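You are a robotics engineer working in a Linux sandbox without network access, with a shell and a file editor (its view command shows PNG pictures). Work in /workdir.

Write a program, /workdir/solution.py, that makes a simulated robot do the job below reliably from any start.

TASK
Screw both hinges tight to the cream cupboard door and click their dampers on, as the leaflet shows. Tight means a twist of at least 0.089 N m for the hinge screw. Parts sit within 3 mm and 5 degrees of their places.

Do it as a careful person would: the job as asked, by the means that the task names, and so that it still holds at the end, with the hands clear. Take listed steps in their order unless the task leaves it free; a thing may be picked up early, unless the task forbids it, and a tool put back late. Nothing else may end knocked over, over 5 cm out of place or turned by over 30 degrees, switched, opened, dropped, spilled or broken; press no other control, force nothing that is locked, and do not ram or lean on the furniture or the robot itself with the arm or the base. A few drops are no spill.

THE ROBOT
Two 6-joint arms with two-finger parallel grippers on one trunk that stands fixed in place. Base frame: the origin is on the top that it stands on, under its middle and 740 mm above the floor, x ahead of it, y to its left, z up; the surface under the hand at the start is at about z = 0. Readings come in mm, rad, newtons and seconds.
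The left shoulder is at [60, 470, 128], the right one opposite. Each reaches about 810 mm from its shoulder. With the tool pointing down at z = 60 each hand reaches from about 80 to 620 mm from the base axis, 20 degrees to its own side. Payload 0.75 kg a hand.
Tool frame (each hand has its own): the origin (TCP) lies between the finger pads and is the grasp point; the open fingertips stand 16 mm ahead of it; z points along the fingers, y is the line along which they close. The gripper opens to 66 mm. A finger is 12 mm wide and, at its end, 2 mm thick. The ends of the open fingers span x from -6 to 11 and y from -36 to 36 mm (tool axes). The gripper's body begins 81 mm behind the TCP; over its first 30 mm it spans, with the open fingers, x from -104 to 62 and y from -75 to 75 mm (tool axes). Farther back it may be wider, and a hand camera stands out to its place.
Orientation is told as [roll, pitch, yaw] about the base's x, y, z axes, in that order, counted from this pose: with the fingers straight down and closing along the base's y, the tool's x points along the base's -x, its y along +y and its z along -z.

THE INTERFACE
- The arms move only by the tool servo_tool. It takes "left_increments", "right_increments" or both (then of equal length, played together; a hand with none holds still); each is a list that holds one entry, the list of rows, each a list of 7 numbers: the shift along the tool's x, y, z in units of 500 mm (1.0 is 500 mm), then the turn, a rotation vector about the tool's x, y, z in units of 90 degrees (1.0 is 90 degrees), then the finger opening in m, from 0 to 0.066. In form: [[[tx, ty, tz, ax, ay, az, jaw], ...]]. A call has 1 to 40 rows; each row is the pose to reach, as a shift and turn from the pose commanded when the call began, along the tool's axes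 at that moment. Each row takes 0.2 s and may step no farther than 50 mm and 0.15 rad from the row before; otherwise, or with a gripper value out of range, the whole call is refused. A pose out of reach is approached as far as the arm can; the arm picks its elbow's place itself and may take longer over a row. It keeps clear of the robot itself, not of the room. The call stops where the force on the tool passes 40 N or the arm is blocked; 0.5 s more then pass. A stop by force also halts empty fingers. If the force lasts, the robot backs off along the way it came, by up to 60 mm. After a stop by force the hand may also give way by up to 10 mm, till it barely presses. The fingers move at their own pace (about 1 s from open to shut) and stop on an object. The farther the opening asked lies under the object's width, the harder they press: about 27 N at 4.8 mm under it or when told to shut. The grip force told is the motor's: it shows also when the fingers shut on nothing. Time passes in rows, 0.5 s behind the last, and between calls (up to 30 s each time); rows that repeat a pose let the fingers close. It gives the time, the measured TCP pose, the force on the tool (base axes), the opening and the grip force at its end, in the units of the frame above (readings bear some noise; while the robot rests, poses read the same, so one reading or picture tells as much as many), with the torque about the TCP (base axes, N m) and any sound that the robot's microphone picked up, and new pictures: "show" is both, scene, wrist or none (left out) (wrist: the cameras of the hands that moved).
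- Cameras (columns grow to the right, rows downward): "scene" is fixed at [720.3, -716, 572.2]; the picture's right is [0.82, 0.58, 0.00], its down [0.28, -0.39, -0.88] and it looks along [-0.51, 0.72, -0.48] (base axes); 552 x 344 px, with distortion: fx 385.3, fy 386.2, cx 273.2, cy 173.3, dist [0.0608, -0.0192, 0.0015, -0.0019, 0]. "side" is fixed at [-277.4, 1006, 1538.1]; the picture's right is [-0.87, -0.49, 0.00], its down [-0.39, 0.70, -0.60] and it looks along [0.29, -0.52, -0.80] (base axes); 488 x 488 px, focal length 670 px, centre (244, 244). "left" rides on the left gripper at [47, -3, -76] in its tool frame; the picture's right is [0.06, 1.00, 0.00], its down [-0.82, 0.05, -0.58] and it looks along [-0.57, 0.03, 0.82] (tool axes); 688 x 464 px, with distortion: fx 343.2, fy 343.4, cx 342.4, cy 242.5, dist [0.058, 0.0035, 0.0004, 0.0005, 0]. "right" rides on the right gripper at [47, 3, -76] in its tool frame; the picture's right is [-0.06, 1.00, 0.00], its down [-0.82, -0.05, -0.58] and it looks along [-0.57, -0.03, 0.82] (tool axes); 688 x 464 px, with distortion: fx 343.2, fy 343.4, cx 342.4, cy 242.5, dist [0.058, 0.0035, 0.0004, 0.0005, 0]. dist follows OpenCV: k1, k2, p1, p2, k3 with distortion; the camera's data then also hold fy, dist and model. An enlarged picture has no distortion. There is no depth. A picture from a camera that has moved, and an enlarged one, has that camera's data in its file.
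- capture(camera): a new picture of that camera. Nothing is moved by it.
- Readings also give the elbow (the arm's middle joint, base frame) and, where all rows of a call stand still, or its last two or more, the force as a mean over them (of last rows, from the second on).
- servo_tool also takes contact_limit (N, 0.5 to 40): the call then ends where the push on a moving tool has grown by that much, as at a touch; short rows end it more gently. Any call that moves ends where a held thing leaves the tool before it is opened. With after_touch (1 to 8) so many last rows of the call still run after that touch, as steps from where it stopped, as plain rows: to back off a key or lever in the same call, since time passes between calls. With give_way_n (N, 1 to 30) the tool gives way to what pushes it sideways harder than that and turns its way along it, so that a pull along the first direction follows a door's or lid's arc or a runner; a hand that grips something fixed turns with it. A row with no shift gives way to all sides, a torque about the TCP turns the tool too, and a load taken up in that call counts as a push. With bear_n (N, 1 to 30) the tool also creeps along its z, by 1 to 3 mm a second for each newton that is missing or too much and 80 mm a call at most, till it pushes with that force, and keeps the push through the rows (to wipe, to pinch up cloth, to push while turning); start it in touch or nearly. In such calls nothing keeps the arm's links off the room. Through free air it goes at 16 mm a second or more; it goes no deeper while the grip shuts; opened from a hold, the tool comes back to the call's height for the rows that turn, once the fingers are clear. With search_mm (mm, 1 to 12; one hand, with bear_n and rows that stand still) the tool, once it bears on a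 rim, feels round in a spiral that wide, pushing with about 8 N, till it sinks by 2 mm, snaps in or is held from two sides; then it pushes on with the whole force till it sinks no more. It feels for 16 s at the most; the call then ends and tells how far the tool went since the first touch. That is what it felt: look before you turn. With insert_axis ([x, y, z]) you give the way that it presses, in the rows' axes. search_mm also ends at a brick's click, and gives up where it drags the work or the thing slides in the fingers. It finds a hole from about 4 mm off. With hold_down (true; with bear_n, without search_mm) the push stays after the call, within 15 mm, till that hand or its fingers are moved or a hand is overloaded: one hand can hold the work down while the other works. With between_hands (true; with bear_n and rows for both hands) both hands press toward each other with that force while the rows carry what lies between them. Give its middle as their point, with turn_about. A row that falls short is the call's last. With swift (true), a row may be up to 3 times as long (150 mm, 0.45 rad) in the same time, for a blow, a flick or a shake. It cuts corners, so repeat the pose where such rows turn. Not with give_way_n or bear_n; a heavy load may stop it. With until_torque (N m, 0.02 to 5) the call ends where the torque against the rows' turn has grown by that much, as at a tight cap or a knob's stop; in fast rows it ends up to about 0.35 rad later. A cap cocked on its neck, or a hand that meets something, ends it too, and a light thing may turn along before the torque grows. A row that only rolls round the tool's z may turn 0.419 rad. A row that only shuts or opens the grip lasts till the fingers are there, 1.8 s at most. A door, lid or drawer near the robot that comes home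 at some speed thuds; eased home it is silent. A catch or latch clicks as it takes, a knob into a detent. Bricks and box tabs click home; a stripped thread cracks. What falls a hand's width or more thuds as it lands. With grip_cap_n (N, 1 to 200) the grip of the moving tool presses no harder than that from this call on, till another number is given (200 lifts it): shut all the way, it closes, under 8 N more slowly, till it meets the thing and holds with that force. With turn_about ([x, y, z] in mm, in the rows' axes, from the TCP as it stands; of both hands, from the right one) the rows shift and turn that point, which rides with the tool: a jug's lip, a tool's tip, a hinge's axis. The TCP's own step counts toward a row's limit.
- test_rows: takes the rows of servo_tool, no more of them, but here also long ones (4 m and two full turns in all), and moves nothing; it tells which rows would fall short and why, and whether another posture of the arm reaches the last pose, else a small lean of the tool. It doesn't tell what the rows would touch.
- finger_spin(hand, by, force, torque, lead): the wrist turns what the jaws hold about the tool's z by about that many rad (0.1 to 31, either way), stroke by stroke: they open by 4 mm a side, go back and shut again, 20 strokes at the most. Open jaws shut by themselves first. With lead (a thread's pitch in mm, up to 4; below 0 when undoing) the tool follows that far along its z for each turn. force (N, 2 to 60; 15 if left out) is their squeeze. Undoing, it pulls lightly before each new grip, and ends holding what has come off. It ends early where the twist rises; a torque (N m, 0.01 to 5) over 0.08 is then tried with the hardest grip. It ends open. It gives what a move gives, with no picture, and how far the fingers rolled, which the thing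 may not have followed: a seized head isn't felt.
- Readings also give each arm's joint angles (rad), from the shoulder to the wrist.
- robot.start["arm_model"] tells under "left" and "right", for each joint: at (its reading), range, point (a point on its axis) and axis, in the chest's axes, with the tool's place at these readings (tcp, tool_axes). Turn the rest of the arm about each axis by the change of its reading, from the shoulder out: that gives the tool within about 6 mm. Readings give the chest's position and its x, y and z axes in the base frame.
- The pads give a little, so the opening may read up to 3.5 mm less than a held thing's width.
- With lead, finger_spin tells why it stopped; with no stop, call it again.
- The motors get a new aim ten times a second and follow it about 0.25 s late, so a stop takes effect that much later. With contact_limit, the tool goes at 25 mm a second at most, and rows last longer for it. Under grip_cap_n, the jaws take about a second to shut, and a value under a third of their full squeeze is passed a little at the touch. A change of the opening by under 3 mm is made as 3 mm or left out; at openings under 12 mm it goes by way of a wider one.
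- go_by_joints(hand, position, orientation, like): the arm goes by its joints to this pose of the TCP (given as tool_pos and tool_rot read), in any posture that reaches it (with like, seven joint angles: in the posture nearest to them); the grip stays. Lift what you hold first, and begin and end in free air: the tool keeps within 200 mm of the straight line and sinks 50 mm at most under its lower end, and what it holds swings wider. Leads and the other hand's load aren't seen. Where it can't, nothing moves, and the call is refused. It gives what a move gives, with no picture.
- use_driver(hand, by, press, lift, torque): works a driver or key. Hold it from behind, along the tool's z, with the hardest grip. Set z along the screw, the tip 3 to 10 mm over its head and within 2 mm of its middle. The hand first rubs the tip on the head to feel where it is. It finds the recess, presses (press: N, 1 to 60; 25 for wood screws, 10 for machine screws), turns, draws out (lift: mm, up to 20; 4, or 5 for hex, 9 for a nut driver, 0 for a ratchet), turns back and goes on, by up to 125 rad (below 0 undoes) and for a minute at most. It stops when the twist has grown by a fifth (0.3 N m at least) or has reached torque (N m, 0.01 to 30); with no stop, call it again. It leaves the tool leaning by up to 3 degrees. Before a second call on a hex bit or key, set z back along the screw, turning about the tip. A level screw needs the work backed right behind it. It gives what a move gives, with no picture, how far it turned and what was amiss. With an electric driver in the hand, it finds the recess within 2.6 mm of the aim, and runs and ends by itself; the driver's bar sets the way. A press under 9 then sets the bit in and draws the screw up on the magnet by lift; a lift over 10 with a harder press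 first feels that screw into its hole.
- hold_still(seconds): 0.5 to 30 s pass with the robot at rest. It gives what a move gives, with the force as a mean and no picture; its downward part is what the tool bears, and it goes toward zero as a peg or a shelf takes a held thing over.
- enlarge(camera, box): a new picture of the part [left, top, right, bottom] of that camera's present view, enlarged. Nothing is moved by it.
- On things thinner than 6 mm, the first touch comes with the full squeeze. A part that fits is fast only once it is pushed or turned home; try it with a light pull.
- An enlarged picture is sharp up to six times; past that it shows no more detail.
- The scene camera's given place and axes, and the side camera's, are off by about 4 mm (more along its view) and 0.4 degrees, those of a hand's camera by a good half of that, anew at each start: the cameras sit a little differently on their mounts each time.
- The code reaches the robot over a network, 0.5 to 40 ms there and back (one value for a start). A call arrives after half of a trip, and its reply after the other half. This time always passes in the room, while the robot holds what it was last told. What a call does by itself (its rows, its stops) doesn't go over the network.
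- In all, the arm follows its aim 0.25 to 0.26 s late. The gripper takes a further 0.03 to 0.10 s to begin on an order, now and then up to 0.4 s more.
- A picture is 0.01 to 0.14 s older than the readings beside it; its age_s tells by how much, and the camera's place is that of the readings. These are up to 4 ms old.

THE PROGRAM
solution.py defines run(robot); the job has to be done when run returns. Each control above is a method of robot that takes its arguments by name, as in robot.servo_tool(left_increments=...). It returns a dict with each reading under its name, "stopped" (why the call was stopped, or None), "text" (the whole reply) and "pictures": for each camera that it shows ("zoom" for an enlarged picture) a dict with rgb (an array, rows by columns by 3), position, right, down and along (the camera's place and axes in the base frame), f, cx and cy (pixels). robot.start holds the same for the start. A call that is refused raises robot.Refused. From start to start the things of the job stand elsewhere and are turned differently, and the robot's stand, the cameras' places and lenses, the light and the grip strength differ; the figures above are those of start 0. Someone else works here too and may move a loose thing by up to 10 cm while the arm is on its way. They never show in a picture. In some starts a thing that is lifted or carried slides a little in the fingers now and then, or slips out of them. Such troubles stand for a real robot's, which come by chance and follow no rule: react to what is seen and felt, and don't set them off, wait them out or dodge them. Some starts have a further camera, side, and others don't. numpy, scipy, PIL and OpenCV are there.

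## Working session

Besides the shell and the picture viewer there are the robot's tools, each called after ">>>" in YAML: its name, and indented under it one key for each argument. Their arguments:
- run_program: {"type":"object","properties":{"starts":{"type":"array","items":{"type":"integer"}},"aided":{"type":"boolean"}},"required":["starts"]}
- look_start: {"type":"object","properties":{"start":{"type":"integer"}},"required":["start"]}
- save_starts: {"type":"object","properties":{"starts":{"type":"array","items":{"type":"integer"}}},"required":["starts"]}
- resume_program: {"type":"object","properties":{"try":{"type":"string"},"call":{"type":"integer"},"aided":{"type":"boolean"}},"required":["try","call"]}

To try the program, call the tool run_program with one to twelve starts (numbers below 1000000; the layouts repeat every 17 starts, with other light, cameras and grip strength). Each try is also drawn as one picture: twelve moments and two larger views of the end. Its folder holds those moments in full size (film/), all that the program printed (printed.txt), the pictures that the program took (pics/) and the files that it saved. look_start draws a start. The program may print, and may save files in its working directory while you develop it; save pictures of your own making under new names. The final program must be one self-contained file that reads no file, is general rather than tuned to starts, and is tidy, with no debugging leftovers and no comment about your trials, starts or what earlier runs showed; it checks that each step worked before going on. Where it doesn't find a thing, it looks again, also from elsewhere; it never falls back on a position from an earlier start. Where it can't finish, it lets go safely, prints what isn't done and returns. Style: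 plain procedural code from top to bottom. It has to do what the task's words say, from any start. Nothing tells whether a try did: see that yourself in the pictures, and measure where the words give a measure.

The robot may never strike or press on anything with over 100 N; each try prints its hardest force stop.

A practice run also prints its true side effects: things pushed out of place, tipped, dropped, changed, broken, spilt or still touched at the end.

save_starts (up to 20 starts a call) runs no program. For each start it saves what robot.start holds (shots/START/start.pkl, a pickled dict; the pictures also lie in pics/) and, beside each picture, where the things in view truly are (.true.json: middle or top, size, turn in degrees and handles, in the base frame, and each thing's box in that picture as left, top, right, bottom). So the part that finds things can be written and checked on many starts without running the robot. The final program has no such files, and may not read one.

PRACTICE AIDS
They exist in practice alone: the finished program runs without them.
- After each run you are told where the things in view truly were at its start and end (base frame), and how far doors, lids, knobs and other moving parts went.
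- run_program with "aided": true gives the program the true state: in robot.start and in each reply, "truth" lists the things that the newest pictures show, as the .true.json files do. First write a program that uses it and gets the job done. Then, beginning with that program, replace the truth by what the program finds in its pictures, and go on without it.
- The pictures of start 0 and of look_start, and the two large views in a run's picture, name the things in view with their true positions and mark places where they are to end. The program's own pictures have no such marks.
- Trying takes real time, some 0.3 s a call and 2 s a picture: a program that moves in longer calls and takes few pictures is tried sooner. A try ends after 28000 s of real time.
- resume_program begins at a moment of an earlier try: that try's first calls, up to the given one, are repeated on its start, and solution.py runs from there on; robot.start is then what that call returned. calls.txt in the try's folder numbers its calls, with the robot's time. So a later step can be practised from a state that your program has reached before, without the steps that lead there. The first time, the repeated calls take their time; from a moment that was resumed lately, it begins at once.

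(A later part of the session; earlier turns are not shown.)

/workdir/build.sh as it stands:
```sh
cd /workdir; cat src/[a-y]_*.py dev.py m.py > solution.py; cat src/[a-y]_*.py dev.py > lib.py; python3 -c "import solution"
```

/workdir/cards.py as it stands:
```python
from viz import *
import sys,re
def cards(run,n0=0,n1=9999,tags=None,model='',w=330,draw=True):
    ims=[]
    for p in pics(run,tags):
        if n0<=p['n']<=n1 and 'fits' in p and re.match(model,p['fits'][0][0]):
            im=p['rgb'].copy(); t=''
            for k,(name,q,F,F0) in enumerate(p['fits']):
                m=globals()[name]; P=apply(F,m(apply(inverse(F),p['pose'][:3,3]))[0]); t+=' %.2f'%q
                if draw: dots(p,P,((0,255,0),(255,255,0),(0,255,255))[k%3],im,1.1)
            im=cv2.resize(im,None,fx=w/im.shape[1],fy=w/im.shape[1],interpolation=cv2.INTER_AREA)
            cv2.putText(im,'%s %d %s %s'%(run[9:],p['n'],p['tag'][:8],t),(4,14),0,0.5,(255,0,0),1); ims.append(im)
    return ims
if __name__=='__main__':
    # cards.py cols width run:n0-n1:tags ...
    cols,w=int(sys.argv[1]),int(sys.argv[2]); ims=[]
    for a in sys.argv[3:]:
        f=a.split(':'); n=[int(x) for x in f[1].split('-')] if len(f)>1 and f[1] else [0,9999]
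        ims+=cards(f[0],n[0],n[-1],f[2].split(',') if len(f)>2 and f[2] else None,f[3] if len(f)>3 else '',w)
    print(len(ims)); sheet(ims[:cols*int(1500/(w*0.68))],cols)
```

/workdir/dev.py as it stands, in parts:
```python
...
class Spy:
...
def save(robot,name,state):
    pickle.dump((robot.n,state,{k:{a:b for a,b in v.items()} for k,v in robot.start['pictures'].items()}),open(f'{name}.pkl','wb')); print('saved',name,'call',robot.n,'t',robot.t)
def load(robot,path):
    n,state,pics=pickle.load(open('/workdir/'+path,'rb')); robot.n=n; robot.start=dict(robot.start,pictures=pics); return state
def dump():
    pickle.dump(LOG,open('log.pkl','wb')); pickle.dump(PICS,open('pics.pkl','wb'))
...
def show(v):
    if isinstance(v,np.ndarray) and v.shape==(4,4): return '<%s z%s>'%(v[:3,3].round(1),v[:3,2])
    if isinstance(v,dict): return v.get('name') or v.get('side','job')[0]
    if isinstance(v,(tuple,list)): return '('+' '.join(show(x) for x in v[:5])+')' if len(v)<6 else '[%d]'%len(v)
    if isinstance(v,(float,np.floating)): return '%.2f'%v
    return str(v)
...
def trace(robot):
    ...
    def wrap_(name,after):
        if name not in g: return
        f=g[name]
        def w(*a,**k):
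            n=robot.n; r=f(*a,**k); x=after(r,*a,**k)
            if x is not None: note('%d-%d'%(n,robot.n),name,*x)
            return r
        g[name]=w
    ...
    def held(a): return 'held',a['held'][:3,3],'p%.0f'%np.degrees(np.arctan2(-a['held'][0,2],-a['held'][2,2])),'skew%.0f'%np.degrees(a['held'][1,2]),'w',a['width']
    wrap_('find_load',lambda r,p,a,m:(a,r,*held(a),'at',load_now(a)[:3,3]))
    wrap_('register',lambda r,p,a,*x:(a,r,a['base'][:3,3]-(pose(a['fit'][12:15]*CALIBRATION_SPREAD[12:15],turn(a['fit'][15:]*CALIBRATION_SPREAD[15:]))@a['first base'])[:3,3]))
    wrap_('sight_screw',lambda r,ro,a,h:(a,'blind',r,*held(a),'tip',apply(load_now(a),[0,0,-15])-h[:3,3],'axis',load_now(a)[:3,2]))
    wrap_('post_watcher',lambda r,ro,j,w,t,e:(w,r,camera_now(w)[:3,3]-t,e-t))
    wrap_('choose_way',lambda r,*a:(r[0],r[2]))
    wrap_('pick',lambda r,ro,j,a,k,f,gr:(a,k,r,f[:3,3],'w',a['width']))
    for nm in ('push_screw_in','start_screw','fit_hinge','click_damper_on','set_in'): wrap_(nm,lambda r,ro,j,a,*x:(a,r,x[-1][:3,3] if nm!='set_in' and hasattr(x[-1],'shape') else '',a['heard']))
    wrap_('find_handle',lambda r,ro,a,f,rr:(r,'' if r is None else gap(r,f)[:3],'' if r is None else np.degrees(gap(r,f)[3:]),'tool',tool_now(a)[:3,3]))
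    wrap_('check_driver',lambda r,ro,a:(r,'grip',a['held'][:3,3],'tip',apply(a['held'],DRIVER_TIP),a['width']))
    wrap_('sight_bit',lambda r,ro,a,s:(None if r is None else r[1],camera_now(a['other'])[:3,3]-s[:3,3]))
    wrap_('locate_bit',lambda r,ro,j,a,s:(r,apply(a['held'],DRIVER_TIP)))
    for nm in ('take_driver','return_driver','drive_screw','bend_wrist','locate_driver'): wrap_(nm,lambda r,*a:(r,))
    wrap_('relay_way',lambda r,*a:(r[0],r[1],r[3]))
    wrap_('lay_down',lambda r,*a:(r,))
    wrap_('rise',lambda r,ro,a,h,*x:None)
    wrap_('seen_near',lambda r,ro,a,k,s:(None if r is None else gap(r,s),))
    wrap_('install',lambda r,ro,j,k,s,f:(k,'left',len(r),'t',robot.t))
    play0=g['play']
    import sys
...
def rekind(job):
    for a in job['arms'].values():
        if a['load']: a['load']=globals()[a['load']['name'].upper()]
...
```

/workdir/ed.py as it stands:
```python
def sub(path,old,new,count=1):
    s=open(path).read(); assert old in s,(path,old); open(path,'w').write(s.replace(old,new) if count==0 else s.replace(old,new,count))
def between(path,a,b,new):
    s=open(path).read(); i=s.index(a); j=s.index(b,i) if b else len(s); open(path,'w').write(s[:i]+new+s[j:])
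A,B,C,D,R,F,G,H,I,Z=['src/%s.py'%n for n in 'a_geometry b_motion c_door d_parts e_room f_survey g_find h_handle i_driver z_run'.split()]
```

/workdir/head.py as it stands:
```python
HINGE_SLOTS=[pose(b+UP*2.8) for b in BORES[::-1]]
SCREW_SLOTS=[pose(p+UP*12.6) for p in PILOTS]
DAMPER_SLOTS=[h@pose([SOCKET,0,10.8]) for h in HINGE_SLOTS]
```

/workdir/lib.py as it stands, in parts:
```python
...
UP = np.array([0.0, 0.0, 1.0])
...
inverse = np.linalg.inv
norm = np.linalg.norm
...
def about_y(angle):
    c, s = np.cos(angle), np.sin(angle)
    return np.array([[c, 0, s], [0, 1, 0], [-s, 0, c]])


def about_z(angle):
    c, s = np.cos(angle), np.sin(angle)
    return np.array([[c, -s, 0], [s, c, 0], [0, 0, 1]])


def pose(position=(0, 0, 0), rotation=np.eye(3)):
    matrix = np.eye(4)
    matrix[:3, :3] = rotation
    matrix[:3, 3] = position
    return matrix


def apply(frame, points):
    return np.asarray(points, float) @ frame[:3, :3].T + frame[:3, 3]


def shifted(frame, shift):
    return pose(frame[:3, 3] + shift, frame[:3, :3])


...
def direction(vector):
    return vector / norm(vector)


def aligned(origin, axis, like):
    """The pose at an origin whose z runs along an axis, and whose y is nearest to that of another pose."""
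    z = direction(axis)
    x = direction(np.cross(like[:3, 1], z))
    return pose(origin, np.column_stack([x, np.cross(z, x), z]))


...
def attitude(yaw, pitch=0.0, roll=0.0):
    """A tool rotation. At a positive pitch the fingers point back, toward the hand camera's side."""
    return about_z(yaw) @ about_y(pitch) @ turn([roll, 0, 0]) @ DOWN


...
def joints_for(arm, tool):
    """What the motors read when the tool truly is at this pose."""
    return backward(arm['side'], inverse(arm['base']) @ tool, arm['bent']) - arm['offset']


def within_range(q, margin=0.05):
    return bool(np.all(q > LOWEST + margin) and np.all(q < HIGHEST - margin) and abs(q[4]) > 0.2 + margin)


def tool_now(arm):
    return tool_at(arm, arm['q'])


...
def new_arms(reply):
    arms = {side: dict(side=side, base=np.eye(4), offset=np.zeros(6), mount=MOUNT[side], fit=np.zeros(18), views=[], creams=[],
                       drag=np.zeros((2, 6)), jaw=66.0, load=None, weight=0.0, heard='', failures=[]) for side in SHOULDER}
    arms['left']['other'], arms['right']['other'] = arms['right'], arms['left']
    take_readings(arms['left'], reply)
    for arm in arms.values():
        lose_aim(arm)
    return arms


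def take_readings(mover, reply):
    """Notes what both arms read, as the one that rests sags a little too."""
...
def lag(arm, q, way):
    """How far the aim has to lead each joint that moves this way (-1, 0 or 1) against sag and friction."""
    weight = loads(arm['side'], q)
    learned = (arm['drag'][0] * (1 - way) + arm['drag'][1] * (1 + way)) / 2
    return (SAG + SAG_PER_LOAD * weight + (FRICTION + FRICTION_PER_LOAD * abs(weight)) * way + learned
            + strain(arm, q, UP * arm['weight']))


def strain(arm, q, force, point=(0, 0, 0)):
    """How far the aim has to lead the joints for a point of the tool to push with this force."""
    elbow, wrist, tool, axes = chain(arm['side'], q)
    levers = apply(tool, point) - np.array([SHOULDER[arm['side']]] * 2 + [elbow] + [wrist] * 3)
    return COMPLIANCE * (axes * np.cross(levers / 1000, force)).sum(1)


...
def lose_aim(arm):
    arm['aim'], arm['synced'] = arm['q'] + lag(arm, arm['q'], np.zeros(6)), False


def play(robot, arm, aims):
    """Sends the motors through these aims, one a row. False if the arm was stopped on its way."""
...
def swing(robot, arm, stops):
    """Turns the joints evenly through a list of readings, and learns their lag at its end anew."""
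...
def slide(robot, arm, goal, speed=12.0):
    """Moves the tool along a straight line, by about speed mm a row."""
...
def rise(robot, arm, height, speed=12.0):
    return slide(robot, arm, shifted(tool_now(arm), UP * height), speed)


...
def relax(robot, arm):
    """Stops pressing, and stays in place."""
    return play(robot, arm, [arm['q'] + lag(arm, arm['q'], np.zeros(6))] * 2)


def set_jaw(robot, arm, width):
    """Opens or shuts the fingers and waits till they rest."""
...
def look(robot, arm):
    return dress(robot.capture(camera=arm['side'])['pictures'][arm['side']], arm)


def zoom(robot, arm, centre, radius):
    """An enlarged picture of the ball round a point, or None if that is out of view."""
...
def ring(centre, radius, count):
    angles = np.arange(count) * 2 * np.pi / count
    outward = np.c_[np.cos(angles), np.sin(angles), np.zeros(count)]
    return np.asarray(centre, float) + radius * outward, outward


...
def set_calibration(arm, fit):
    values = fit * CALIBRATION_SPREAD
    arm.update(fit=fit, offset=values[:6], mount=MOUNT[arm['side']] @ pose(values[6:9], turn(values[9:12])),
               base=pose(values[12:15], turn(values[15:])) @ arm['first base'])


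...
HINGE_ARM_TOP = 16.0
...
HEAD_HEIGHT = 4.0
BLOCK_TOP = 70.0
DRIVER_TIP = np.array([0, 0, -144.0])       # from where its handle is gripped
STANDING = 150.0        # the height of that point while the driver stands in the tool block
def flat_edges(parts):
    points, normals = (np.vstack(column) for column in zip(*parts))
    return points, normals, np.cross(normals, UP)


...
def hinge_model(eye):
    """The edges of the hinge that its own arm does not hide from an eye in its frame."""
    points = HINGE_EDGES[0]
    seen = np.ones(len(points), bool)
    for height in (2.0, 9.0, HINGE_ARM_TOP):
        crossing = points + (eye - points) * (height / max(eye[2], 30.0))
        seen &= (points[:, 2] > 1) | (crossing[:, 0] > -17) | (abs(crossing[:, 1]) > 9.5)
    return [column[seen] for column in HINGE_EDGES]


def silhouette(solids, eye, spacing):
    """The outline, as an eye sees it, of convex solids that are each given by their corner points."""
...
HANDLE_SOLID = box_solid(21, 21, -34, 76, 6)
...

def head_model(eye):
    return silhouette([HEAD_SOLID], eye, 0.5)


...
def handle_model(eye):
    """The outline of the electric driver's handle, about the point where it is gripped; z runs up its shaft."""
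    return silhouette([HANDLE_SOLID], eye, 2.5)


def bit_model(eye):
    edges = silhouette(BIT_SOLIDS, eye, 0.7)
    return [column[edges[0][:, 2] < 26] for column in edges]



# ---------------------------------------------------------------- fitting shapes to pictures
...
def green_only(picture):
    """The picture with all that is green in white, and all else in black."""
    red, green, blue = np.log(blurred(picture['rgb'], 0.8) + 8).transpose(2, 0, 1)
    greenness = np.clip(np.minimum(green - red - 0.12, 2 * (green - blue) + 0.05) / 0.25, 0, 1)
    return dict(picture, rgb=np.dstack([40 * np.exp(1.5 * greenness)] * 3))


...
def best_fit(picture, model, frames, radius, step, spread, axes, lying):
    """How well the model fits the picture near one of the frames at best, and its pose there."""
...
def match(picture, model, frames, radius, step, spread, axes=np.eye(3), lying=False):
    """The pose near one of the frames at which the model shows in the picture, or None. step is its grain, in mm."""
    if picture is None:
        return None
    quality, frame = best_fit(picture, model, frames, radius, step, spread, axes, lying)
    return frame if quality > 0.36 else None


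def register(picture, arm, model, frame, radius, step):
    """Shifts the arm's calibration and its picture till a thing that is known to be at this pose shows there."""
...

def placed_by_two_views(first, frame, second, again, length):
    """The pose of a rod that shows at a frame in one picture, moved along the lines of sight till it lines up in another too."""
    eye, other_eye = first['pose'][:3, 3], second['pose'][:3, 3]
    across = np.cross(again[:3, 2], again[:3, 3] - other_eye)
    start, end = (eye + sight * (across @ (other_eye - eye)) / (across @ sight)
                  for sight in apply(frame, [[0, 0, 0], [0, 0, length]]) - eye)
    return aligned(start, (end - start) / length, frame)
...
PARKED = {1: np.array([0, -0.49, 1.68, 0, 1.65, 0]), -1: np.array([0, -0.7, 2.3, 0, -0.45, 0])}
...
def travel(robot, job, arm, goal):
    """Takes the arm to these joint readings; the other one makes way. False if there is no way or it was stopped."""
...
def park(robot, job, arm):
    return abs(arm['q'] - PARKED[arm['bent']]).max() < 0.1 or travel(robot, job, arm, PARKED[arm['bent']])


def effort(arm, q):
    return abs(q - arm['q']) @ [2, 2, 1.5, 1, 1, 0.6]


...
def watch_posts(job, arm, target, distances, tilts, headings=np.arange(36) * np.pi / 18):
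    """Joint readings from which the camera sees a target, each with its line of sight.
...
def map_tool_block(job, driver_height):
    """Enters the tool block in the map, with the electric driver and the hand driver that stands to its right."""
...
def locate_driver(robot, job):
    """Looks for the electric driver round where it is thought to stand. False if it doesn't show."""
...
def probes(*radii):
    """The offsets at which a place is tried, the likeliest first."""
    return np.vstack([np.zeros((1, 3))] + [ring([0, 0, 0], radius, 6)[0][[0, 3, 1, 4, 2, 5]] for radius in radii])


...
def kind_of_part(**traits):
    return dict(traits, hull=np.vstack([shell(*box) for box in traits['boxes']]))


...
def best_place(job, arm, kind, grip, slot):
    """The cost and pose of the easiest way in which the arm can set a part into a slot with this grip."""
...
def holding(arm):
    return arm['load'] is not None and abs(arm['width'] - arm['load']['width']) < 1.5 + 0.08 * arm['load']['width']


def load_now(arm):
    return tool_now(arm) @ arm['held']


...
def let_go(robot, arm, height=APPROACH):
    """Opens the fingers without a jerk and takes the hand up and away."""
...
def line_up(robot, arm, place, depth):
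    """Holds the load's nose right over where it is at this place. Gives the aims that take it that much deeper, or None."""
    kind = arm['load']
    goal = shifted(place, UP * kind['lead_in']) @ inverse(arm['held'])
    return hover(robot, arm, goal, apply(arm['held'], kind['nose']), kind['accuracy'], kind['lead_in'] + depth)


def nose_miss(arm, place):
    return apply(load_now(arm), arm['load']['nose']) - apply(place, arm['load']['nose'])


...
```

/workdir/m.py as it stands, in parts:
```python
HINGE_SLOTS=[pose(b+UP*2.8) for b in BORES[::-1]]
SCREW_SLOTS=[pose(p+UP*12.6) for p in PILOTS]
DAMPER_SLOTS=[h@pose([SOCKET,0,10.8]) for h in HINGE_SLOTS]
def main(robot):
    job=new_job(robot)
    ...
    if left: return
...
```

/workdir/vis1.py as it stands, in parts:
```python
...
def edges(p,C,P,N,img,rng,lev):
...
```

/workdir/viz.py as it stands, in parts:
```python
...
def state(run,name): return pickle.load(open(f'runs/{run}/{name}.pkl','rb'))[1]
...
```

View /workdir/v/a.png

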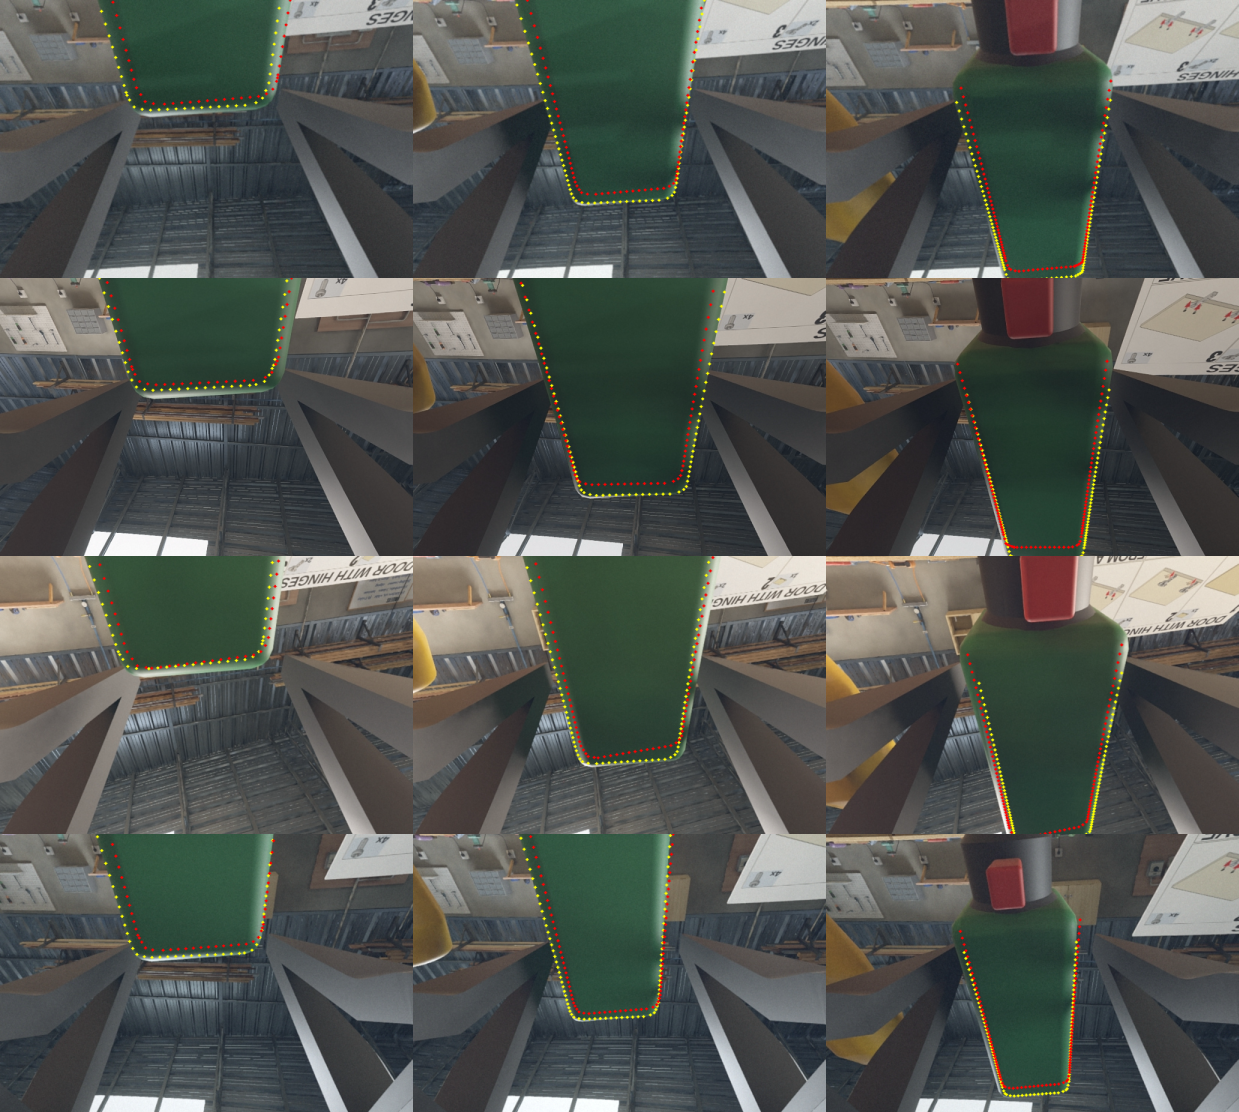

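```bash
cd /workdir && cat > t.py <<'E'
import pickle,glob,collections
c=collections.Counter()
for f in sorted(glob.glob('runs/0[34]*/log.pkl')):
    for n,name,k,r in pickle.load(open(f,'rb')):
        if r.get('heard'):
            c[r['heard']]+=1
            if 'click' in r['heard'] or 'thud' in r['heard']: print(f[5:18],n,name,r['heard'],r['stopped'],r['right_tool_pos'],r['right_ft_force'])
print(c)
L=pickle.load(open('runs/044_start6/log.pkl','rb'))
for n,name,k,r in L:
    if n in (471,): print(r['text'])
E
python3 t.py; tail -40 runs/044_start6/printed.txt | cut -c1-300
```

```text
033_start6/lo 380 servo_tool click None [321.1, 111.7, 163.2] [1.8, 3.1, 12.2]
044_start2/lo 502 servo_tool click None [337.0, -134.2, 154.2] [1.4, -0.4, 4.7]
044_start6/lo 453 servo_tool click None [322.9, 118.4, 162.6] [2.8, 1.7, 6.3]
Counter({'snap': 5, 'click': 3})
time: 1033.3
left_tool_pos: [304.2, 127.5, 111.8]
left_tool_rot: [-1.129, -0.115, -0.045]
left_ft_force: [-0.5, 0.0, 1.3]
left_moment: [-0.05, 0.02, -0.04]
left_grip_width: 65.9
left_gripper_force: 0.0
left_joint angles: [0.588, 0.106, 0.0, 2.304, 1.698, 0.855, -0.88]
left_elbow: [136.2, 419.0, 419.9]
right_tool_pos: [324.3, -38.4, 177.0]
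right_tool_rot: [-2.74, -1.475, -2.545]
right_ft_force: [-2.3, -0.7, 5.8]
right_moment: [-0.35, 0.1, -0.1]
right_grip_width: 41.6
right_gripper_force: 32.7
right_joint angles: [1.035, 0.253, 0.0, 2.269, 0.04, -1.038, -0.061]
right_elbow: [128.0, -356.1, 404.1]
right joints allow a turn about the tool's z of: [2.967, -2.967]
chest position: [0.0, 0.0, 127.9]
chest axes: [[1.0, 0.0, 0.0], [0.0, 1.0, 0.0], [0.0, 0.0, 1.0]]
ready True [(15, np.float64(0.53)), (15, np.float64(0.75))]
saved cal call 121 t 327.2
saved hinges call 165 t 400.0
saved screws call 381 t 829.2
undriven 4
saved driven call 539 t 1170.3
dampers left 0
saved dampers call 610 t 1284.4
```

```bash
cd /workdir && cp -r src src_old4 && cat > src/i_driver.py <<'E'
# ---------------------------------------------------------------- the electric driver

DRIVER = kind_of_part(
    name='driver', boxes=[(-21, 21, -21, 21, -34, 76), (-30, 30, -14, 14, -58, -34), (-3, 3, -3, 3, -144, -58)],
    width=41.7, opening=66, weight=3.3, nose=DRIVER_TIP, turns=np.arange(-20, 21) * 0.08, lead_in=7, accuracy=0.7)
DRIVER_GRIP = pose(rotation=attitude(0, -np.pi / 2))
SEATED = 9.8        # how far a screw goes in from where it stands


def find_handle(robot, arm, frame):
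    """The pose of the standing driver near a frame, as the camera under the level hand sees it, or None."""
    frames = [frame @ pose([ahead, 0, 0]) for ahead in (0, -6, 6)]
    return match(green_only(look(robot, arm)), handle_model, frames, 14, 1.2, [4, 4, 0.5, 0.003, 0.003, 0.05], lying=True)


def bend_wrist(robot, job, arm, bent):
    """Parks the arm with its wrist bent down (1) or up (-1)."""
    return park(robot, job, arm) and (arm['bent'] == bent or swing(robot, arm, [PARKED[bent]]))


def take_driver(robot, job, arm):
    """Comes down over the standing driver with the hand level, grips its handle and draws it out of the tool block."""
    if not (park(robot, job, arm['other']) and bend_wrist(robot, job, arm, 1) and locate_driver(robot, job)
            and bend_wrist(robot, job, arm, -1)):
        return False
    turns = [job['driver'] @ pose(rotation=about_z(angle)) for angle in (0, 0.15, -0.15, 0.3, -0.3)]
    frame = next((turned for turned in turns if all(within_range(joints_for(arm, shifted(turned @ DRIVER_GRIP, UP * height)), 0.08)
                                                    for height in (0, 60, 120))), turns[0])
    above = shifted(frame @ DRIVER_GRIP, UP * 95)
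    if not travel(robot, job, arm, joints_for(arm, above)):
        return False
    seen = find_handle(robot, arm, job['driver']) if slide(robot, arm, shifted(above, -UP * 40), 8) else None
    if seen is not None:
        job['driver'], frame = (pose([*seen[:2, 3], STANDING], other[:3, :3]) for other in (job['driver'], frame))
        if all(slide(robot, arm, shifted(frame @ DRIVER_GRIP, UP * height), 8) for height in (50, 0)):
            set_jaw(robot, arm, 0)
    arm['load'], arm['held'], arm['weight'] = DRIVER, inverse(DRIVER_GRIP), DRIVER['weight']
    if not holding(arm):
        let_go(robot, arm, above[2, 3] - tool_now(arm)[2, 3])
        return False
    job['home'] = frame
    map_tool_block(job, BLOCK_TOP + 2)
    return rise(robot, arm, 100, 6) and holding(arm)


def sight_bit(robot, arm, model, landmark, radius):
    """The other hand's line of sight to the bit's tip, measured against a landmark: two points in the tool's frame, or None."""
    watcher, frame = arm['other'], load_now(arm)
    picture = zoom(robot, watcher, (landmark[:3, 3] + apply(frame, DRIVER_TIP)) / 2, 50)
    if not register(picture, watcher, model, landmark, radius, 0.4):
        return None
    tips = [frame @ pose(rotation=about_y(pitch)) @ pose(DRIVER_TIP) for pitch in np.arange(-4, 5) * 0.075]
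    quality, bit = best_fit(picture, bit_model, tips, 18, 0.45, [2, 2, 2, 0.04, 0.04, 0.04], np.eye(3), False)
    return apply(inverse(tool_now(arm)), [picture['pose'][:3, 3], bit[:3, 3]]) if quality > 0.55 else None


def crossing(line, other):
    """Where two lines, each given by two points, meet; None if they miss each other or run too much alike."""
    ways = np.array([direction(line[1] - line[0]), direction(other[1] - other[0])])
    lengths = np.linalg.lstsq(ways.T * [1, -1], other[1] - line[1], rcond=None)[0]
    ends = np.array([line[1], other[1]]) + lengths[:, None] * ways
    return ends.mean(0) if norm(ends[0] - ends[1]) < 1.6 and norm(np.cross(*ways)) > 0.35 else None


def locate_bit(robot, job, arm, model, landmark, radius):
    """Has the other hand look at the bit and a landmark from two sides, and corrects how the driver sits in the fingers."""
    watcher, sights, lines = arm['other'], [], []
    set_calibration(watcher, watcher['fit'])
    posts = watch_posts(job, watcher, landmark[:3, 3] + UP * 4, (170, 330), (0.7, 1.2))
    if len(posts) < 20:
        posts += watch_posts(job, watcher, landmark[:3, 3] + UP * 4, (330, 560), (0.7, 1.25))
    for _ in range(min(len(posts), 7)):
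        others = np.array(sights or [sight for _, sight in posts])
        posts.sort(key=lambda post: 0.01 * effort(watcher, post[0]) + 0.3 * abs(post[1][2]) - norm(np.cross(others, post[1]), axis=1).mean())
        q, sight = posts.pop(0)
        set_calibration(watcher, watcher['fit'])
        line = sight_bit(robot, arm, model, landmark, radius) if travel(robot, job, watcher, q) else None
        if line is None:
            posts = [post for post in posts if norm(post[1] - sight) > 0.15] or posts
        for tip in (crossing(line, earlier) for earlier in lines if line is not None):
            if tip is not None:
                arm['held'] = aligned(tip, -tip, arm['held']) @ pose(-DRIVER_TIP)
                return True
        if line is not None:
            sights, lines = sights + [sight], lines + [line]
        if not posts:
            break
    return False


def aim_bit(robot, job, arm, place, model, landmark, radius):
    """Holds the driver a little over a place and measures its bit there. False if it can't get there or the bit doesn't show."""
    over = shifted(place, UP * 20)
    for _ in range(3):
        if not (holding(arm) and travel(robot, job, arm, joints_for(arm, over @ inverse(arm['held'])))):
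            return False
        before = nose_miss(arm, over) - tool_now(arm)[:3, 3]
        if not locate_bit(robot, job, arm, model, landmark, radius):
            return False
        if norm(nose_miss(arm, over) - tool_now(arm)[:3, 3] - before) < 8:
            break
    return True


def feed(robot, arm, place):
    """Follows the screw straight down with an even push, which sets the driver going. True when its clutch clicks."""
    arm['heard'], force = '', 8.0
    tool, point = place @ inverse(arm['held']), apply(arm['held'], DRIVER_TIP)
    for _ in range(24):
        height = nose_miss(arm, place)[2]
        q = joints_for(arm, shifted(tool, UP * (height - 2)))
        way = np.sign(joints_for(arm, shifted(tool, UP * (height - 12))) - q)
        moved = play(robot, arm, [q + lag(arm, q, way) + strain(arm, q, -UP * force, point)] * 5)
        miss = nose_miss(arm, place)
        force += 2 * (height - miss[2] < 0.4)
        if 'click' in arm['heard'] or not moved or norm(miss[:2]) > 3.5 or miss[2] < -SEATED - 7 or force > 16:
            break
    return 'click' in arm['heard']


def drive_screw(robot, job, arm, slot):
    """Drives the screw that stands at a slot. True if it goes down all the way and the clutch clicks."""
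    for attempt in range(3):
        cost, place = best_place(job, arm, DRIVER, inverse(arm['held']), pose(apply(slot, UP * HEAD_HEIGHT) - DRIVER_TIP))
        if not (cost < np.inf and park(robot, job, arm['other'])
                and aim_bit(robot, job, arm, place, head_model, slot, 12 if attempt else 6)):
            continue
        plunge = line_up(robot, arm, place, 3)
        clicked = bool(plunge) and play(robot, arm, plunge) and feed(robot, arm, place)
        depth = -nose_miss(arm, place)[2]
        relax(robot, arm)
        rise(robot, arm, depth + 22, 6)
        if clicked and (attempt or depth > SEATED):
            return True
    return False


def return_driver(robot, job, arm):
    """Stands the driver in the tool block again. True if it is seen to stand there, free of the hand."""
    home = job['home']
    hole = pose([*home[:2, 3], BLOCK_TOP])
    over = pose(apply(hole, -DRIVER_TIP), home[:3, :3])
    park(robot, job, arm['other'])
    aim_bit(robot, job, arm, over, block_hole_model, hole, 8)
    for offset in probes(4, 8, 12):
        plunge = holding(arm) and norm(nose_miss(arm, over)) < 60 and line_up(robot, arm, shifted(over, offset), 14)
        if not plunge:
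            return False
        if play(robot, arm, plunge) and nose_miss(arm, over)[2] < -9 and norm(nose_miss(arm, shifted(over, offset))[:2]) < 7:
            slide(robot, arm, shifted(home, offset - UP * 2) @ inverse(arm['held']), 4)
            if nose_miss(arm, over)[2] < -45:
                break
        relax(robot, arm)
        rise(robot, arm, 15 - nose_miss(arm, over)[2], 5)
    else:
        return False
    let_go(robot, arm, 55)
    standing = find_handle(robot, arm, home)
    rise(robot, arm, 50, 8)
    map_tool_block(job, 230)
    return bend_wrist(robot, job, arm, 1) and standing is not None


def drive_screws(robot, job, slots):
    """Fetches the driver, drives the screws that stand at these slots and puts it back. Gives the slots that aren't done."""
    arm = job['arms']['right']
    if not any(take_driver(robot, job, arm) for _ in range(3)):
        return slots
    left = [slot for slot in slots if not drive_screw(robot, job, arm, slot)]
    any(return_driver(robot, job, arm) or not arm['load'] for _ in range(3))
    return left
E
cat > t.py <<'E'
from ed import *
sub(D,'''def head_model(eye):''','''def block_hole_model(eye):
    """The rim of the driver's hole in the tool block."""
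    return flat_edges([ring([0, 0, 0], 5.7, 40)])


def head_model(eye):''')
sub(D,'''    return silhouette([HANDLE_SOLID], eye, 2.5)''','''    edges = silhouette([HANDLE_SOLID], eye, 2.5)
    return [column[edges[0][:, 2] > -26] for column in edges]''')
sub(D,'''< 26] for column in edges]


''','''< 26] for column in edges]

''')
sub(D,'''def placed_by_two_views''','''def placed_by_two_views''')
sub(D,'''    for height in (2.0, 9.0, HINGE_ARM_TOP):
        crossing = points + (eye - points) * (height / max(eye[2], 30.0))
        seen &= (points[:, 2] > 1) | (crossing[:, 0] > -17) | (abs(crossing[:, 1]) > 9.5)''','''    for height in (2.0, 9.0, HINGE_ARM_TOP):
        passing = points + (eye - points) * (height / max(eye[2], 30.0))
        seen &= (points[:, 2] > 1) | (passing[:, 0] > -17) | (abs(passing[:, 1]) > 9.5)''')
# both arms lose their aim at a stop
sub(B,'''            lose_aim(arm)
            return False
    return True''','''            lose_aim(arm)
            if norm(arm['other']['aim'] - arm['other']['q'] - lag(arm['other'], arm['other']['q'], np.zeros(6))) > 0.04:
                lose_aim(arm['other'])
            return False
    return True''')
sub('dev.py',"""    pickle.dump((robot.n,state,""","""    for a in state['arms'].values(): a['kind']=a['load']; a['load']=a['load'] and dict(name=a['load']['name'])
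    kinds=[a.pop('kind') for a in state['arms'].values()]
    pickle.dump((robot.n,state,""")
sub('dev.py',"""print('saved',name,'call',robot.n,'t',robot.t)""","""print('saved',name,'call',robot.n,'t',robot.t)
    for a,k in zip(state['arms'].values(),kinds): a['load']=k""")
sub('dev.py',"robot.start=dict(robot.start,pictures=pics); return state","robot.start=dict(robot.start,pictures=pics); rekind(state); return state")
sub('dev.py',"lambda r,ro,a,f,rr:(r,","lambda r,ro,a,f:(r,")
sub('dev.py',"wrap_('sight_bit',lambda r,ro,a,s:","wrap_('sight_bit',lambda r,ro,a,m,s,rr:")
sub('dev.py',"wrap_('locate_bit',lambda r,ro,j,a,s:(r,apply(a['held'],DRIVER_TIP)))","wrap_('locate_bit',lambda r,ro,j,a,m,s,rr:(r,apply(a['held'],DRIVER_TIP),'tip',apply(load_now(a),DRIVER_TIP)-s[:3,3]))")
E
python3 t.py && cat head.py > m.py && cat >> m.py <<'E'
def main(robot):
    s={515:1,405:2,804:5,381:6}
    import glob
    for n,k in s.items():
        L=[l for l in pickle.load(open('/workdir/runs/044_start%d/log.pkl'%k,'rb')) if l[0]<=n and 'time' in l[3]]
        if abs(L[-1][3]['time']-robot.start['time'])<30 and norm(np.array(L[-1][3]['right_tool_pos'])-robot.start['right_tool_pos'])<8: break
    job=load(robot,'runs/044_start%d/screws.pkl'%k)
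    print('undriven',len(drive_screws(robot,job,SCREW_SLOTS)))
    save(robot,'driven',job)
E
sh build.sh
```

```text
(no output)
```

>>> resume_program:
  try: "044_start6"
  call: 381
  aided: true

```text
start 6: the program ran to its end; ended at 960 s after 44 calls; force stops 0; side effects: none; picture: runs/045_start6/film.png
truly, at the start (base frame, mm): cup hinge middle [524.0, 346.0, 11.0], turned -81.0 degrees; cup hinge middle [234.0, 77.0, 11.0], turned 119.0 degrees; hinge damper middle [221.0, 215.0, 9.0], turned 54.0 degrees; hinge screw middle [215.0, -134.0, 3.0], turned -92.0 degrees; hinge screw middle [284.0, -38.0, 4.0], turned -102.0 degrees; hinge damper middle [490.0, 447.0, 9.0], turned 102.0 degrees; hinge screw middle [177.0, -38.0, 4.0], turned -159.0 degrees; hinge screw middle [89.0, -168.0, 3.0], turned 180.0 degrees; cupboard door middle [430.0, 30.0, 9.0], turned -90.0 degrees; electric cross screwdriver middle [466.0, -263.0, 159.0], turned -100.0 degrees; way bar (green end pushed in: it drives in; red: o middle [462.0, -262.0, 108.0], slid to 5.0 (shut -5.0, open 5.0); cross screwdriver middle [452.0, -346.0, 101.0], turned -100.0 degrees; tool block middle [460.0, -306.0, 35.0], turned -100.0 degrees; leaflet middle [707.0, 92.0, 133.0], turned -90.0 degrees
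truly, at the end (base frame, mm): cup hinge middle [294.0, 130.0, 22.0], turned -90.0 degrees; cup hinge middle [294.0, -70.0, 22.0], turned -90.0 degrees; hinge damper middle [221.0, 215.0, 9.0], turned 54.0 degrees; hinge screw middle [335.0, -47.0, 25.0], turned -25.0 degrees; hinge screw middle [335.0, 105.0, 25.0], turned -43.0 degrees; hinge damper middle [490.0, 447.0, 9.0], turned 102.0 degrees; hinge screw middle [335.0, -95.0, 25.0], turned -41.0 degrees; hinge screw middle [335.0, 153.0, 25.0], turned -45.0 degrees; electric cross screwdriver middle [466.0, -263.0, 159.0], turned -100.0 degrees; way bar (green end pushed in: it drives in; red: o middle [462.0, -262.0, 108.0], slid to 5.0 (shut -5.0, open 5.0); cross screwdriver middle [452.0, -346.0, 101.0], turned -100.0 degrees; tool block middle [460.0, -306.0, 35.0], turned -100.0 degrees; cupboard door middle [430.0, 29.0, 9.0], turned -90.0 degrees
truly, parts that move: way bar (green end pushed in: it drives in; red: o slides from -5 (shut) to 5 (open) mm: 5 at the start, 5 to 5 on the way, 5 at the end; electric cross screwdriver shaft turns from 0 (shut) to 360 (open) degrees: 0 at the start, 0 to 0 on the way, 0 at the end
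undriven 4
saved driven call 425 t 959.7
```

```bash
cd /workdir && cat runs/045_start6/trace.txt | cut -c1-220 | head -80; python3 cards.py 4 380 045_start6
```

```text
382-384 bend_wrist True
387-387 best_fit handle_model q 0.92 <[  38.7 -292.7  148.1] z[0. 0. 1.]> d 
384-387 locate_driver True
387-390 bend_wrist True
393-393 best_fit handle_model q 0.00 <[-524.4 -163.8 -118.8] z[0. 0. 1.]> d [-563.08  128.88 -266.86]
392-393 find_handle None   tool [  38.38 -290.8   204.  ]
381-397 take_driver False
397-399 bend_wrist True
401-401 best_fit handle_model q 0.57 <[  38.3 -292.5  147.7] z[0. 0. 1.]> d 
399-401 locate_driver True
401-403 bend_wrist True
406-406 best_fit handle_model q 0.00 <[-516.6 -226.4 -107.6] z[0. 0. 1.]> d [-554.88   66.13 -255.38]
405-406 find_handle None   tool [  38.76 -292.79  204.58]
397-410 take_driver False
410-412 bend_wrist True
415-415 best_fit handle_model q 0.69 <[  38.  -292.2  146.8] z[0. 0. 1.]> d 
412-415 locate_driver True
415-418 bend_wrist True
421-421 best_fit handle_model q 0.00 <[-531.1 -144.5 -136.6] z[0. 0. 1.]> d [-569.18  147.68 -283.43]
420-421 find_handle None   tool [  38.08 -291.54  201.99]
410-425 take_driver False
6
```

View /workdir/v/a.png

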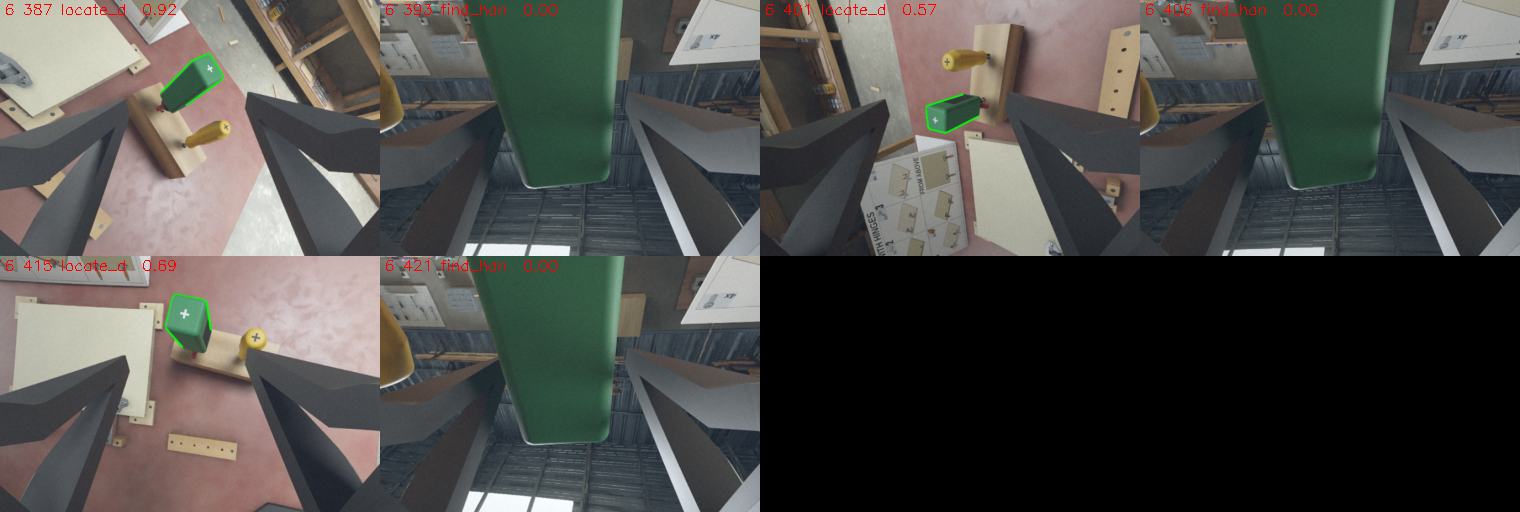

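```bash
cd /workdir && sed -i 's/\[4, 4, 0.5, 0.003, 0.003, 0.05\], lying=True)/[4, 4, 0.5, 0.003, 0.003, 0.05])/' src/i_driver.py && sh build.sh
```

```text
(no output)
```

>>> resume_program:
  try: "044_start6"
  call: 381
  aided: true

```text
start 6: the program ran to its end; ended at 1194 s after 147 calls; force stops 0; side effects: none; picture: runs/046_start6/film.png
truly, at the start (base frame, mm): cup hinge middle [524.0, 346.0, 11.0], turned -81.0 degrees; cup hinge middle [234.0, 77.0, 11.0], turned 119.0 degrees; hinge damper middle [221.0, 215.0, 9.0], turned 54.0 degrees; hinge screw middle [215.0, -134.0, 3.0], turned -92.0 degrees; hinge screw middle [284.0, -38.0, 4.0], turned -102.0 degrees; hinge damper middle [490.0, 447.0, 9.0], turned 102.0 degrees; hinge screw middle [177.0, -38.0, 4.0], turned -159.0 degrees; hinge screw middle [89.0, -168.0, 3.0], turned 180.0 degrees; cupboard door middle [430.0, 30.0, 9.0], turned -90.0 degrees; electric cross screwdriver middle [466.0, -263.0, 159.0], turned -100.0 degrees; way bar (green end pushed in: it drives in; red: o middle [462.0, -262.0, 108.0], slid to 5.0 (shut -5.0, open 5.0); cross screwdriver middle [452.0, -346.0, 101.0], turned -100.0 degrees; tool block middle [460.0, -306.0, 35.0], turned -100.0 degrees; leaflet middle [707.0, 92.0, 133.0], turned -90.0 degrees
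truly, at the end (base frame, mm): cup hinge middle [294.0, 130.0, 22.0], turned -91.0 degrees; cup hinge middle [294.0, -70.0, 22.0], turned -90.0 degrees; hinge damper middle [221.0, 215.0, 9.0], turned 54.0 degrees; hinge screw middle [335.0, -47.0, 14.0], turned -58.0 degrees; hinge damper middle [490.0, 447.0, 9.0], turned 102.0 degrees; hinge screw middle [335.0, -95.0, 14.0], turned -81.0 degrees; electric cross screwdriver middle [465.0, -263.0, 159.0], turned -98.0 degrees; way bar (green end pushed in: it drives in; red: o middle [461.0, -262.0, 108.0], slid to 5.0 (shut -5.0, open 5.0); cupboard door middle [429.0, 29.0, 9.0], turned -90.0 degrees; electric cross screwdriver shaft middle [467.0, -263.0, 55.0], turned to -9141.1 degrees (shut 0.0, open 360.0); tool block middle [460.0, -306.0, 35.0], turned -100.0 degrees; cross screwdriver middle [452.0, -346.0, 101.0], turned -100.0 degrees; leaflet middle [707.0, 92.0, 133.0], turned -90.0 degrees
truly, parts that move: way bar (green end pushed in: it drives in; red: o slides from -5 (shut) to 5 (open) mm: 5 at the start, 5 to 5 on the way, 5 at the end; electric cross screwdriver shaft turns from 0 (shut) to 360 (open) degrees: 0 at the start, -9141.1 to 0 on the way, -9141.1 at the end
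undriven 0
saved driven call 528 t 1194.2
```

```bash
cd /workdir && grep -v -E 'hover|register' runs/046_start6/trace.txt | grep -v "play in feed" | cut -c1-170 | head -120
```

```text
382-384 bend_wrist True
387-387 best_fit handle_model q 0.92 <[  38.7 -292.5  148.1] z[0. 0. 1.]> d 
384-387 locate_driver True
387-390 bend_wrist True
393-393 best_fit handle_model q 0.84 <[  35.7 -292.5  148.5] z[-0.  0.  1.]> d [-2.95 -0.02  0.4 ]
392-393 find_handle <[  35.7 -292.5  148.5] z[-0.  0.  1.]> [-2.95 -0.02  0.4 ] [-0.16 -0.25 -0.44] tool [  38.95 -291.6   203.99]
381-398 take_driver True
402-402 best_fit head_model q 0.44 <[-93.5 123.6  32.9] z[0. 0. 1.]> d [ 0.98 -0.41  2.27]
402-402 best_fit bit_model q 0.90 <[-94.4 126.9  52.2] z[-0.01  0.01  1.  ]> d 
401-402 sight_bit [144.69  -2.7    1.  ] [204.07  36.52 224.94]
405-405 best_fit head_model q 0.57 <[-94.9 124.3  30.9] z[0. 0. 1.]> d [-0.35  0.32  0.34]
405-405 best_fit bit_model q 0.86 <[-94.2 127.2  51.9] z[ 0.   -0.02  1.  ]> d 
404-405 sight_bit [145.19  -3.47   0.41] [-86.31 149.68  86.07]
399-405 locate_bit True [144.79  -2.62   0.95] tip [-0.2   4.07 21.66]
411   play in drive_screw nose [-93.74 124.78  33.43] tips [-87.41 138.66 178.22] F (-0.30 0.80 3.40) 
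398-428 drive_screw True
432-432 best_fit head_model q 0.56 <[-96.1  75.4  31.1] z[0. 0. 1.]> d [-1.55 -0.62  0.51]
432-432 best_fit bit_model q 0.77 <[-98.1  79.7  54.3] z[-0.04 -0.04  1.  ]> d 
431-432 sight_bit [143.42   2.62   3.52] [-277.52  -48.12  117.92]
435-435 best_fit head_model q 0.71 <[-94.9  77.1  31.3] z[0. 0. 1.]> d [-0.37  1.07  0.69]
435-435 best_fit bit_model q 0.68 <[-95.7  66.7  49.4] z[0.04 0.16 0.99]> d 
434-435 sight_bit [149.94  -4.22  -6.56] [ 52.54 287.04 135.79]
430-435 locate_bit True [144.75  -0.63   5.96] tip [ 1.13  3.54 23.96]
438   play in drive_screw nose [-93.97  76.77  33.25] tips [-86.7   89.86 177.57] F (-0.10 0.80 3.10) click
428-453 drive_screw True
459-459 best_fit head_model q 0.65 <[-95.7 -76.3  30.8] z[0. 0. 1.]> d [-1.2  -0.31  0.2 ]
459-459 best_fit bit_model q 0.81 <[-91.8 -72.3  54.5] z[-0.04 -0.03  1.  ]> d 
458-459 sight_bit [144.25   1.83  12.28] [-198.66   72.36   99.13]
462-462 best_fit head_model q 0.51 <[-94.  -74.7  32.1] z[0. 0. 1.]> d [0.53 1.26 1.54]
462-462 best_fit bit_model q 0.68 <[-108.4 -108.5   54.1] z[0.02 0.06 1.  ]> d 
461-462 sight_bit [147.16  -4.84 -26.81] [137.72 239.7  172.74]
464-464 best_fit head_model q 0.60 <[-94.5 -76.1  31.1] z[0. 0. 1.]> d [ 0.02 -0.11  0.48]
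464-464 best_fit bit_model q 0.82 <[-92.8 -65.   58.3] z[-0.04 -0.03  1.  ]> d 
463-464 sight_bit [141.7    7.86  17.91] [-87.19 238.5  106.29]
456-464 locate_bit True [144.92  -0.01  12.85] tip [ 5.15  2.22 24.67]
467   play in drive_screw nose [-93.9  -75.73  33.13] tips [-84.73 -63.88 177.31] F (-0.70 1.00 4.90) click
453-481 drive_screw True
485-485 best_fit head_model q 0.68 <[ -94.2 -123.1   31.8] z[0. 0. 1.]> d [0.3  0.9  1.25]
485-485 best_fit bit_model q 0.67 <[-118.2 -154.9   39. ] z[0.12 0.21 0.97]> d 
484-485 sight_bit [162.82   3.06 -24.44] [147.77 176.69  95.85]
488-488 best_fit head_model q 0.66 <[ -95.  -124.5   30.7] z[0. 0. 1.]> d [-0.54 -0.54  0.07]
488-488 best_fit bit_model q 0.73 <[ -92.5 -120.5   56.9] z[-0.02 -0.03  1.  ]> d 
487-488 sight_bit [142.06   2.52  17.01] [-191.65   70.7   130.55]
483-488 locate_bit True [144.19  -0.62  18.34] tip [ 5.2   2.59 24.09]
493   play in drive_screw nose [ -93.11 -123.72   33.72] tips [ -85.2  -111.48  177.19] F (-1.70 -0.40 4.60) click
481-507 drive_screw True
513-513 best_fit block_hole_model q 0.65 <[  37.9 -294.2   69.1] z[0. 0. 1.]> d [ 2.19 -1.66 -0.88]
513-513 best_fit bit_model q 0.76 <[  45.8 -295.2   88. ] z[ 0.   -0.03  1.  ]> d 
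512-513 sight_bit [146.32  -1.08  27.2 ] [-219.82  126.97  128.84]
515-515 best_fit block_hole_model q 0.66 <[  35.3 -295.1   69. ] z[0. 0. 1.]> d [-0.38 -2.57 -1.02]
515-515 best_fit bit_model q 0.70 <[  40.8 -293.6   90.7] z[-0.05 -0.04  1.  ]> d 
514-515 sight_bit [144.36  -0.02  21.23] [ 42.15 247.37 138.81]
510-515 locate_bit True [144.15   1.16  21.15] tip [ 5.22  0.06 20.97]
519   play in return_driver nose [  35.59 -292.53   56.88] tips [  51.38 -294.92  200.24] F (-0.10 1.80 1.20) click
525-525 best_fit handle_model q 0.89 <[  35.  -292.3  149.1] z[-0.  0.  1.]> d [-0.73  0.21 -0.91]
524-525 find_handle <[  35.  -292.3  149.1] z[-0.  0.  1.]> [-0.73  0.21 -0.91] [-0.14 -0.13  2.31] tool [  35.98 -293.51  209.92]
526-528 bend_wrist True
507-528 return_driver True
```

>>> resume_program:
  try: "044_start2"
  call: 405
  aided: true

```text
start 2: the program ran to its end; ended at 1264 s after 158 calls; force stops 0; side effects: none; picture: runs/047_start2/film.png
truly, at the start (base frame, mm): cup hinge middle [214.0, 290.0, 15.0], turned 109.0 degrees; cup hinge middle [443.0, 388.0, 11.0], turned 108.0 degrees; hinge damper middle [408.0, 202.0, 9.0], turned -174.0 degrees; hinge screw middle [188.0, -405.0, 3.0], turned -177.0 degrees; hinge damper middle [186.0, 37.0, 9.0], turned -37.0 degrees; hinge screw middle [412.0, -506.0, 3.0], turned 8.0 degrees; electric cross screwdriver middle [421.0, -286.0, 159.0], turned -101.0 degrees; way bar (green end pushed in: it drives in; red: o middle [417.0, -285.0, 108.0], slid to 5.0 (shut -5.0, open 5.0); cross screwdriver middle [407.0, -369.0, 101.0], turned -101.0 degrees; electric cross screwdriver shaft middle [422.0, -286.0, 55.0], turned to 0.0 degrees (shut 0.0, open 360.0); tool block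 middle [415.0, -328.0, 35.0], turned -101.0 degrees; cupboard door middle [430.0, -20.0, 9.0], turned -90.0 degrees; leaflet middle [689.0, 12.0, 133.0], turned -89.0 degrees
truly, at the end (base frame, mm): cup hinge middle [294.0, 80.0, 22.0], turned -90.0 degrees; cup hinge middle [294.0, -120.0, 22.0], turned -90.0 degrees; hinge damper middle [408.0, 202.0, 9.0], turned -174.0 degrees; hinge damper middle [143.0, 123.0, 9.0], turned -36.0 degrees; way bar (green end pushed in: it drives in; red: o middle [416.0, -285.0, 108.0], slid to 5.0 (shut -5.0, open 5.0); electric cross screwdriver middle [420.0, -285.0, 159.0], turned -100.0 degrees; electric cross screwdriver shaft middle [422.0, -286.0, 55.0], turned to -9004.9 degrees (shut 0.0, open 360.0); cupboard door middle [430.0, -21.0, 9.0], turned -90.0 degrees; tool block middle [414.0, -329.0, 35.0], turned -101.0 degrees; cross screwdriver middle [407.0, -369.0, 101.0], turned -101.0 degrees; leaflet middle [689.0, 12.0, 133.0], turned -89.0 degrees
truly, parts that move: way bar (green end pushed in: it drives in; red: o slides from -5 (shut) to 5 (open) mm: 5 at the start, 5 to 5 on the way, 5 at the end; electric cross screwdriver shaft turns from 0 (shut) to 360 (open) degrees: 0 at the start, -9004.9 to 0 on the way, -9004.9 at the end
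undriven 0
saved driven call 563 t 1263.9
```

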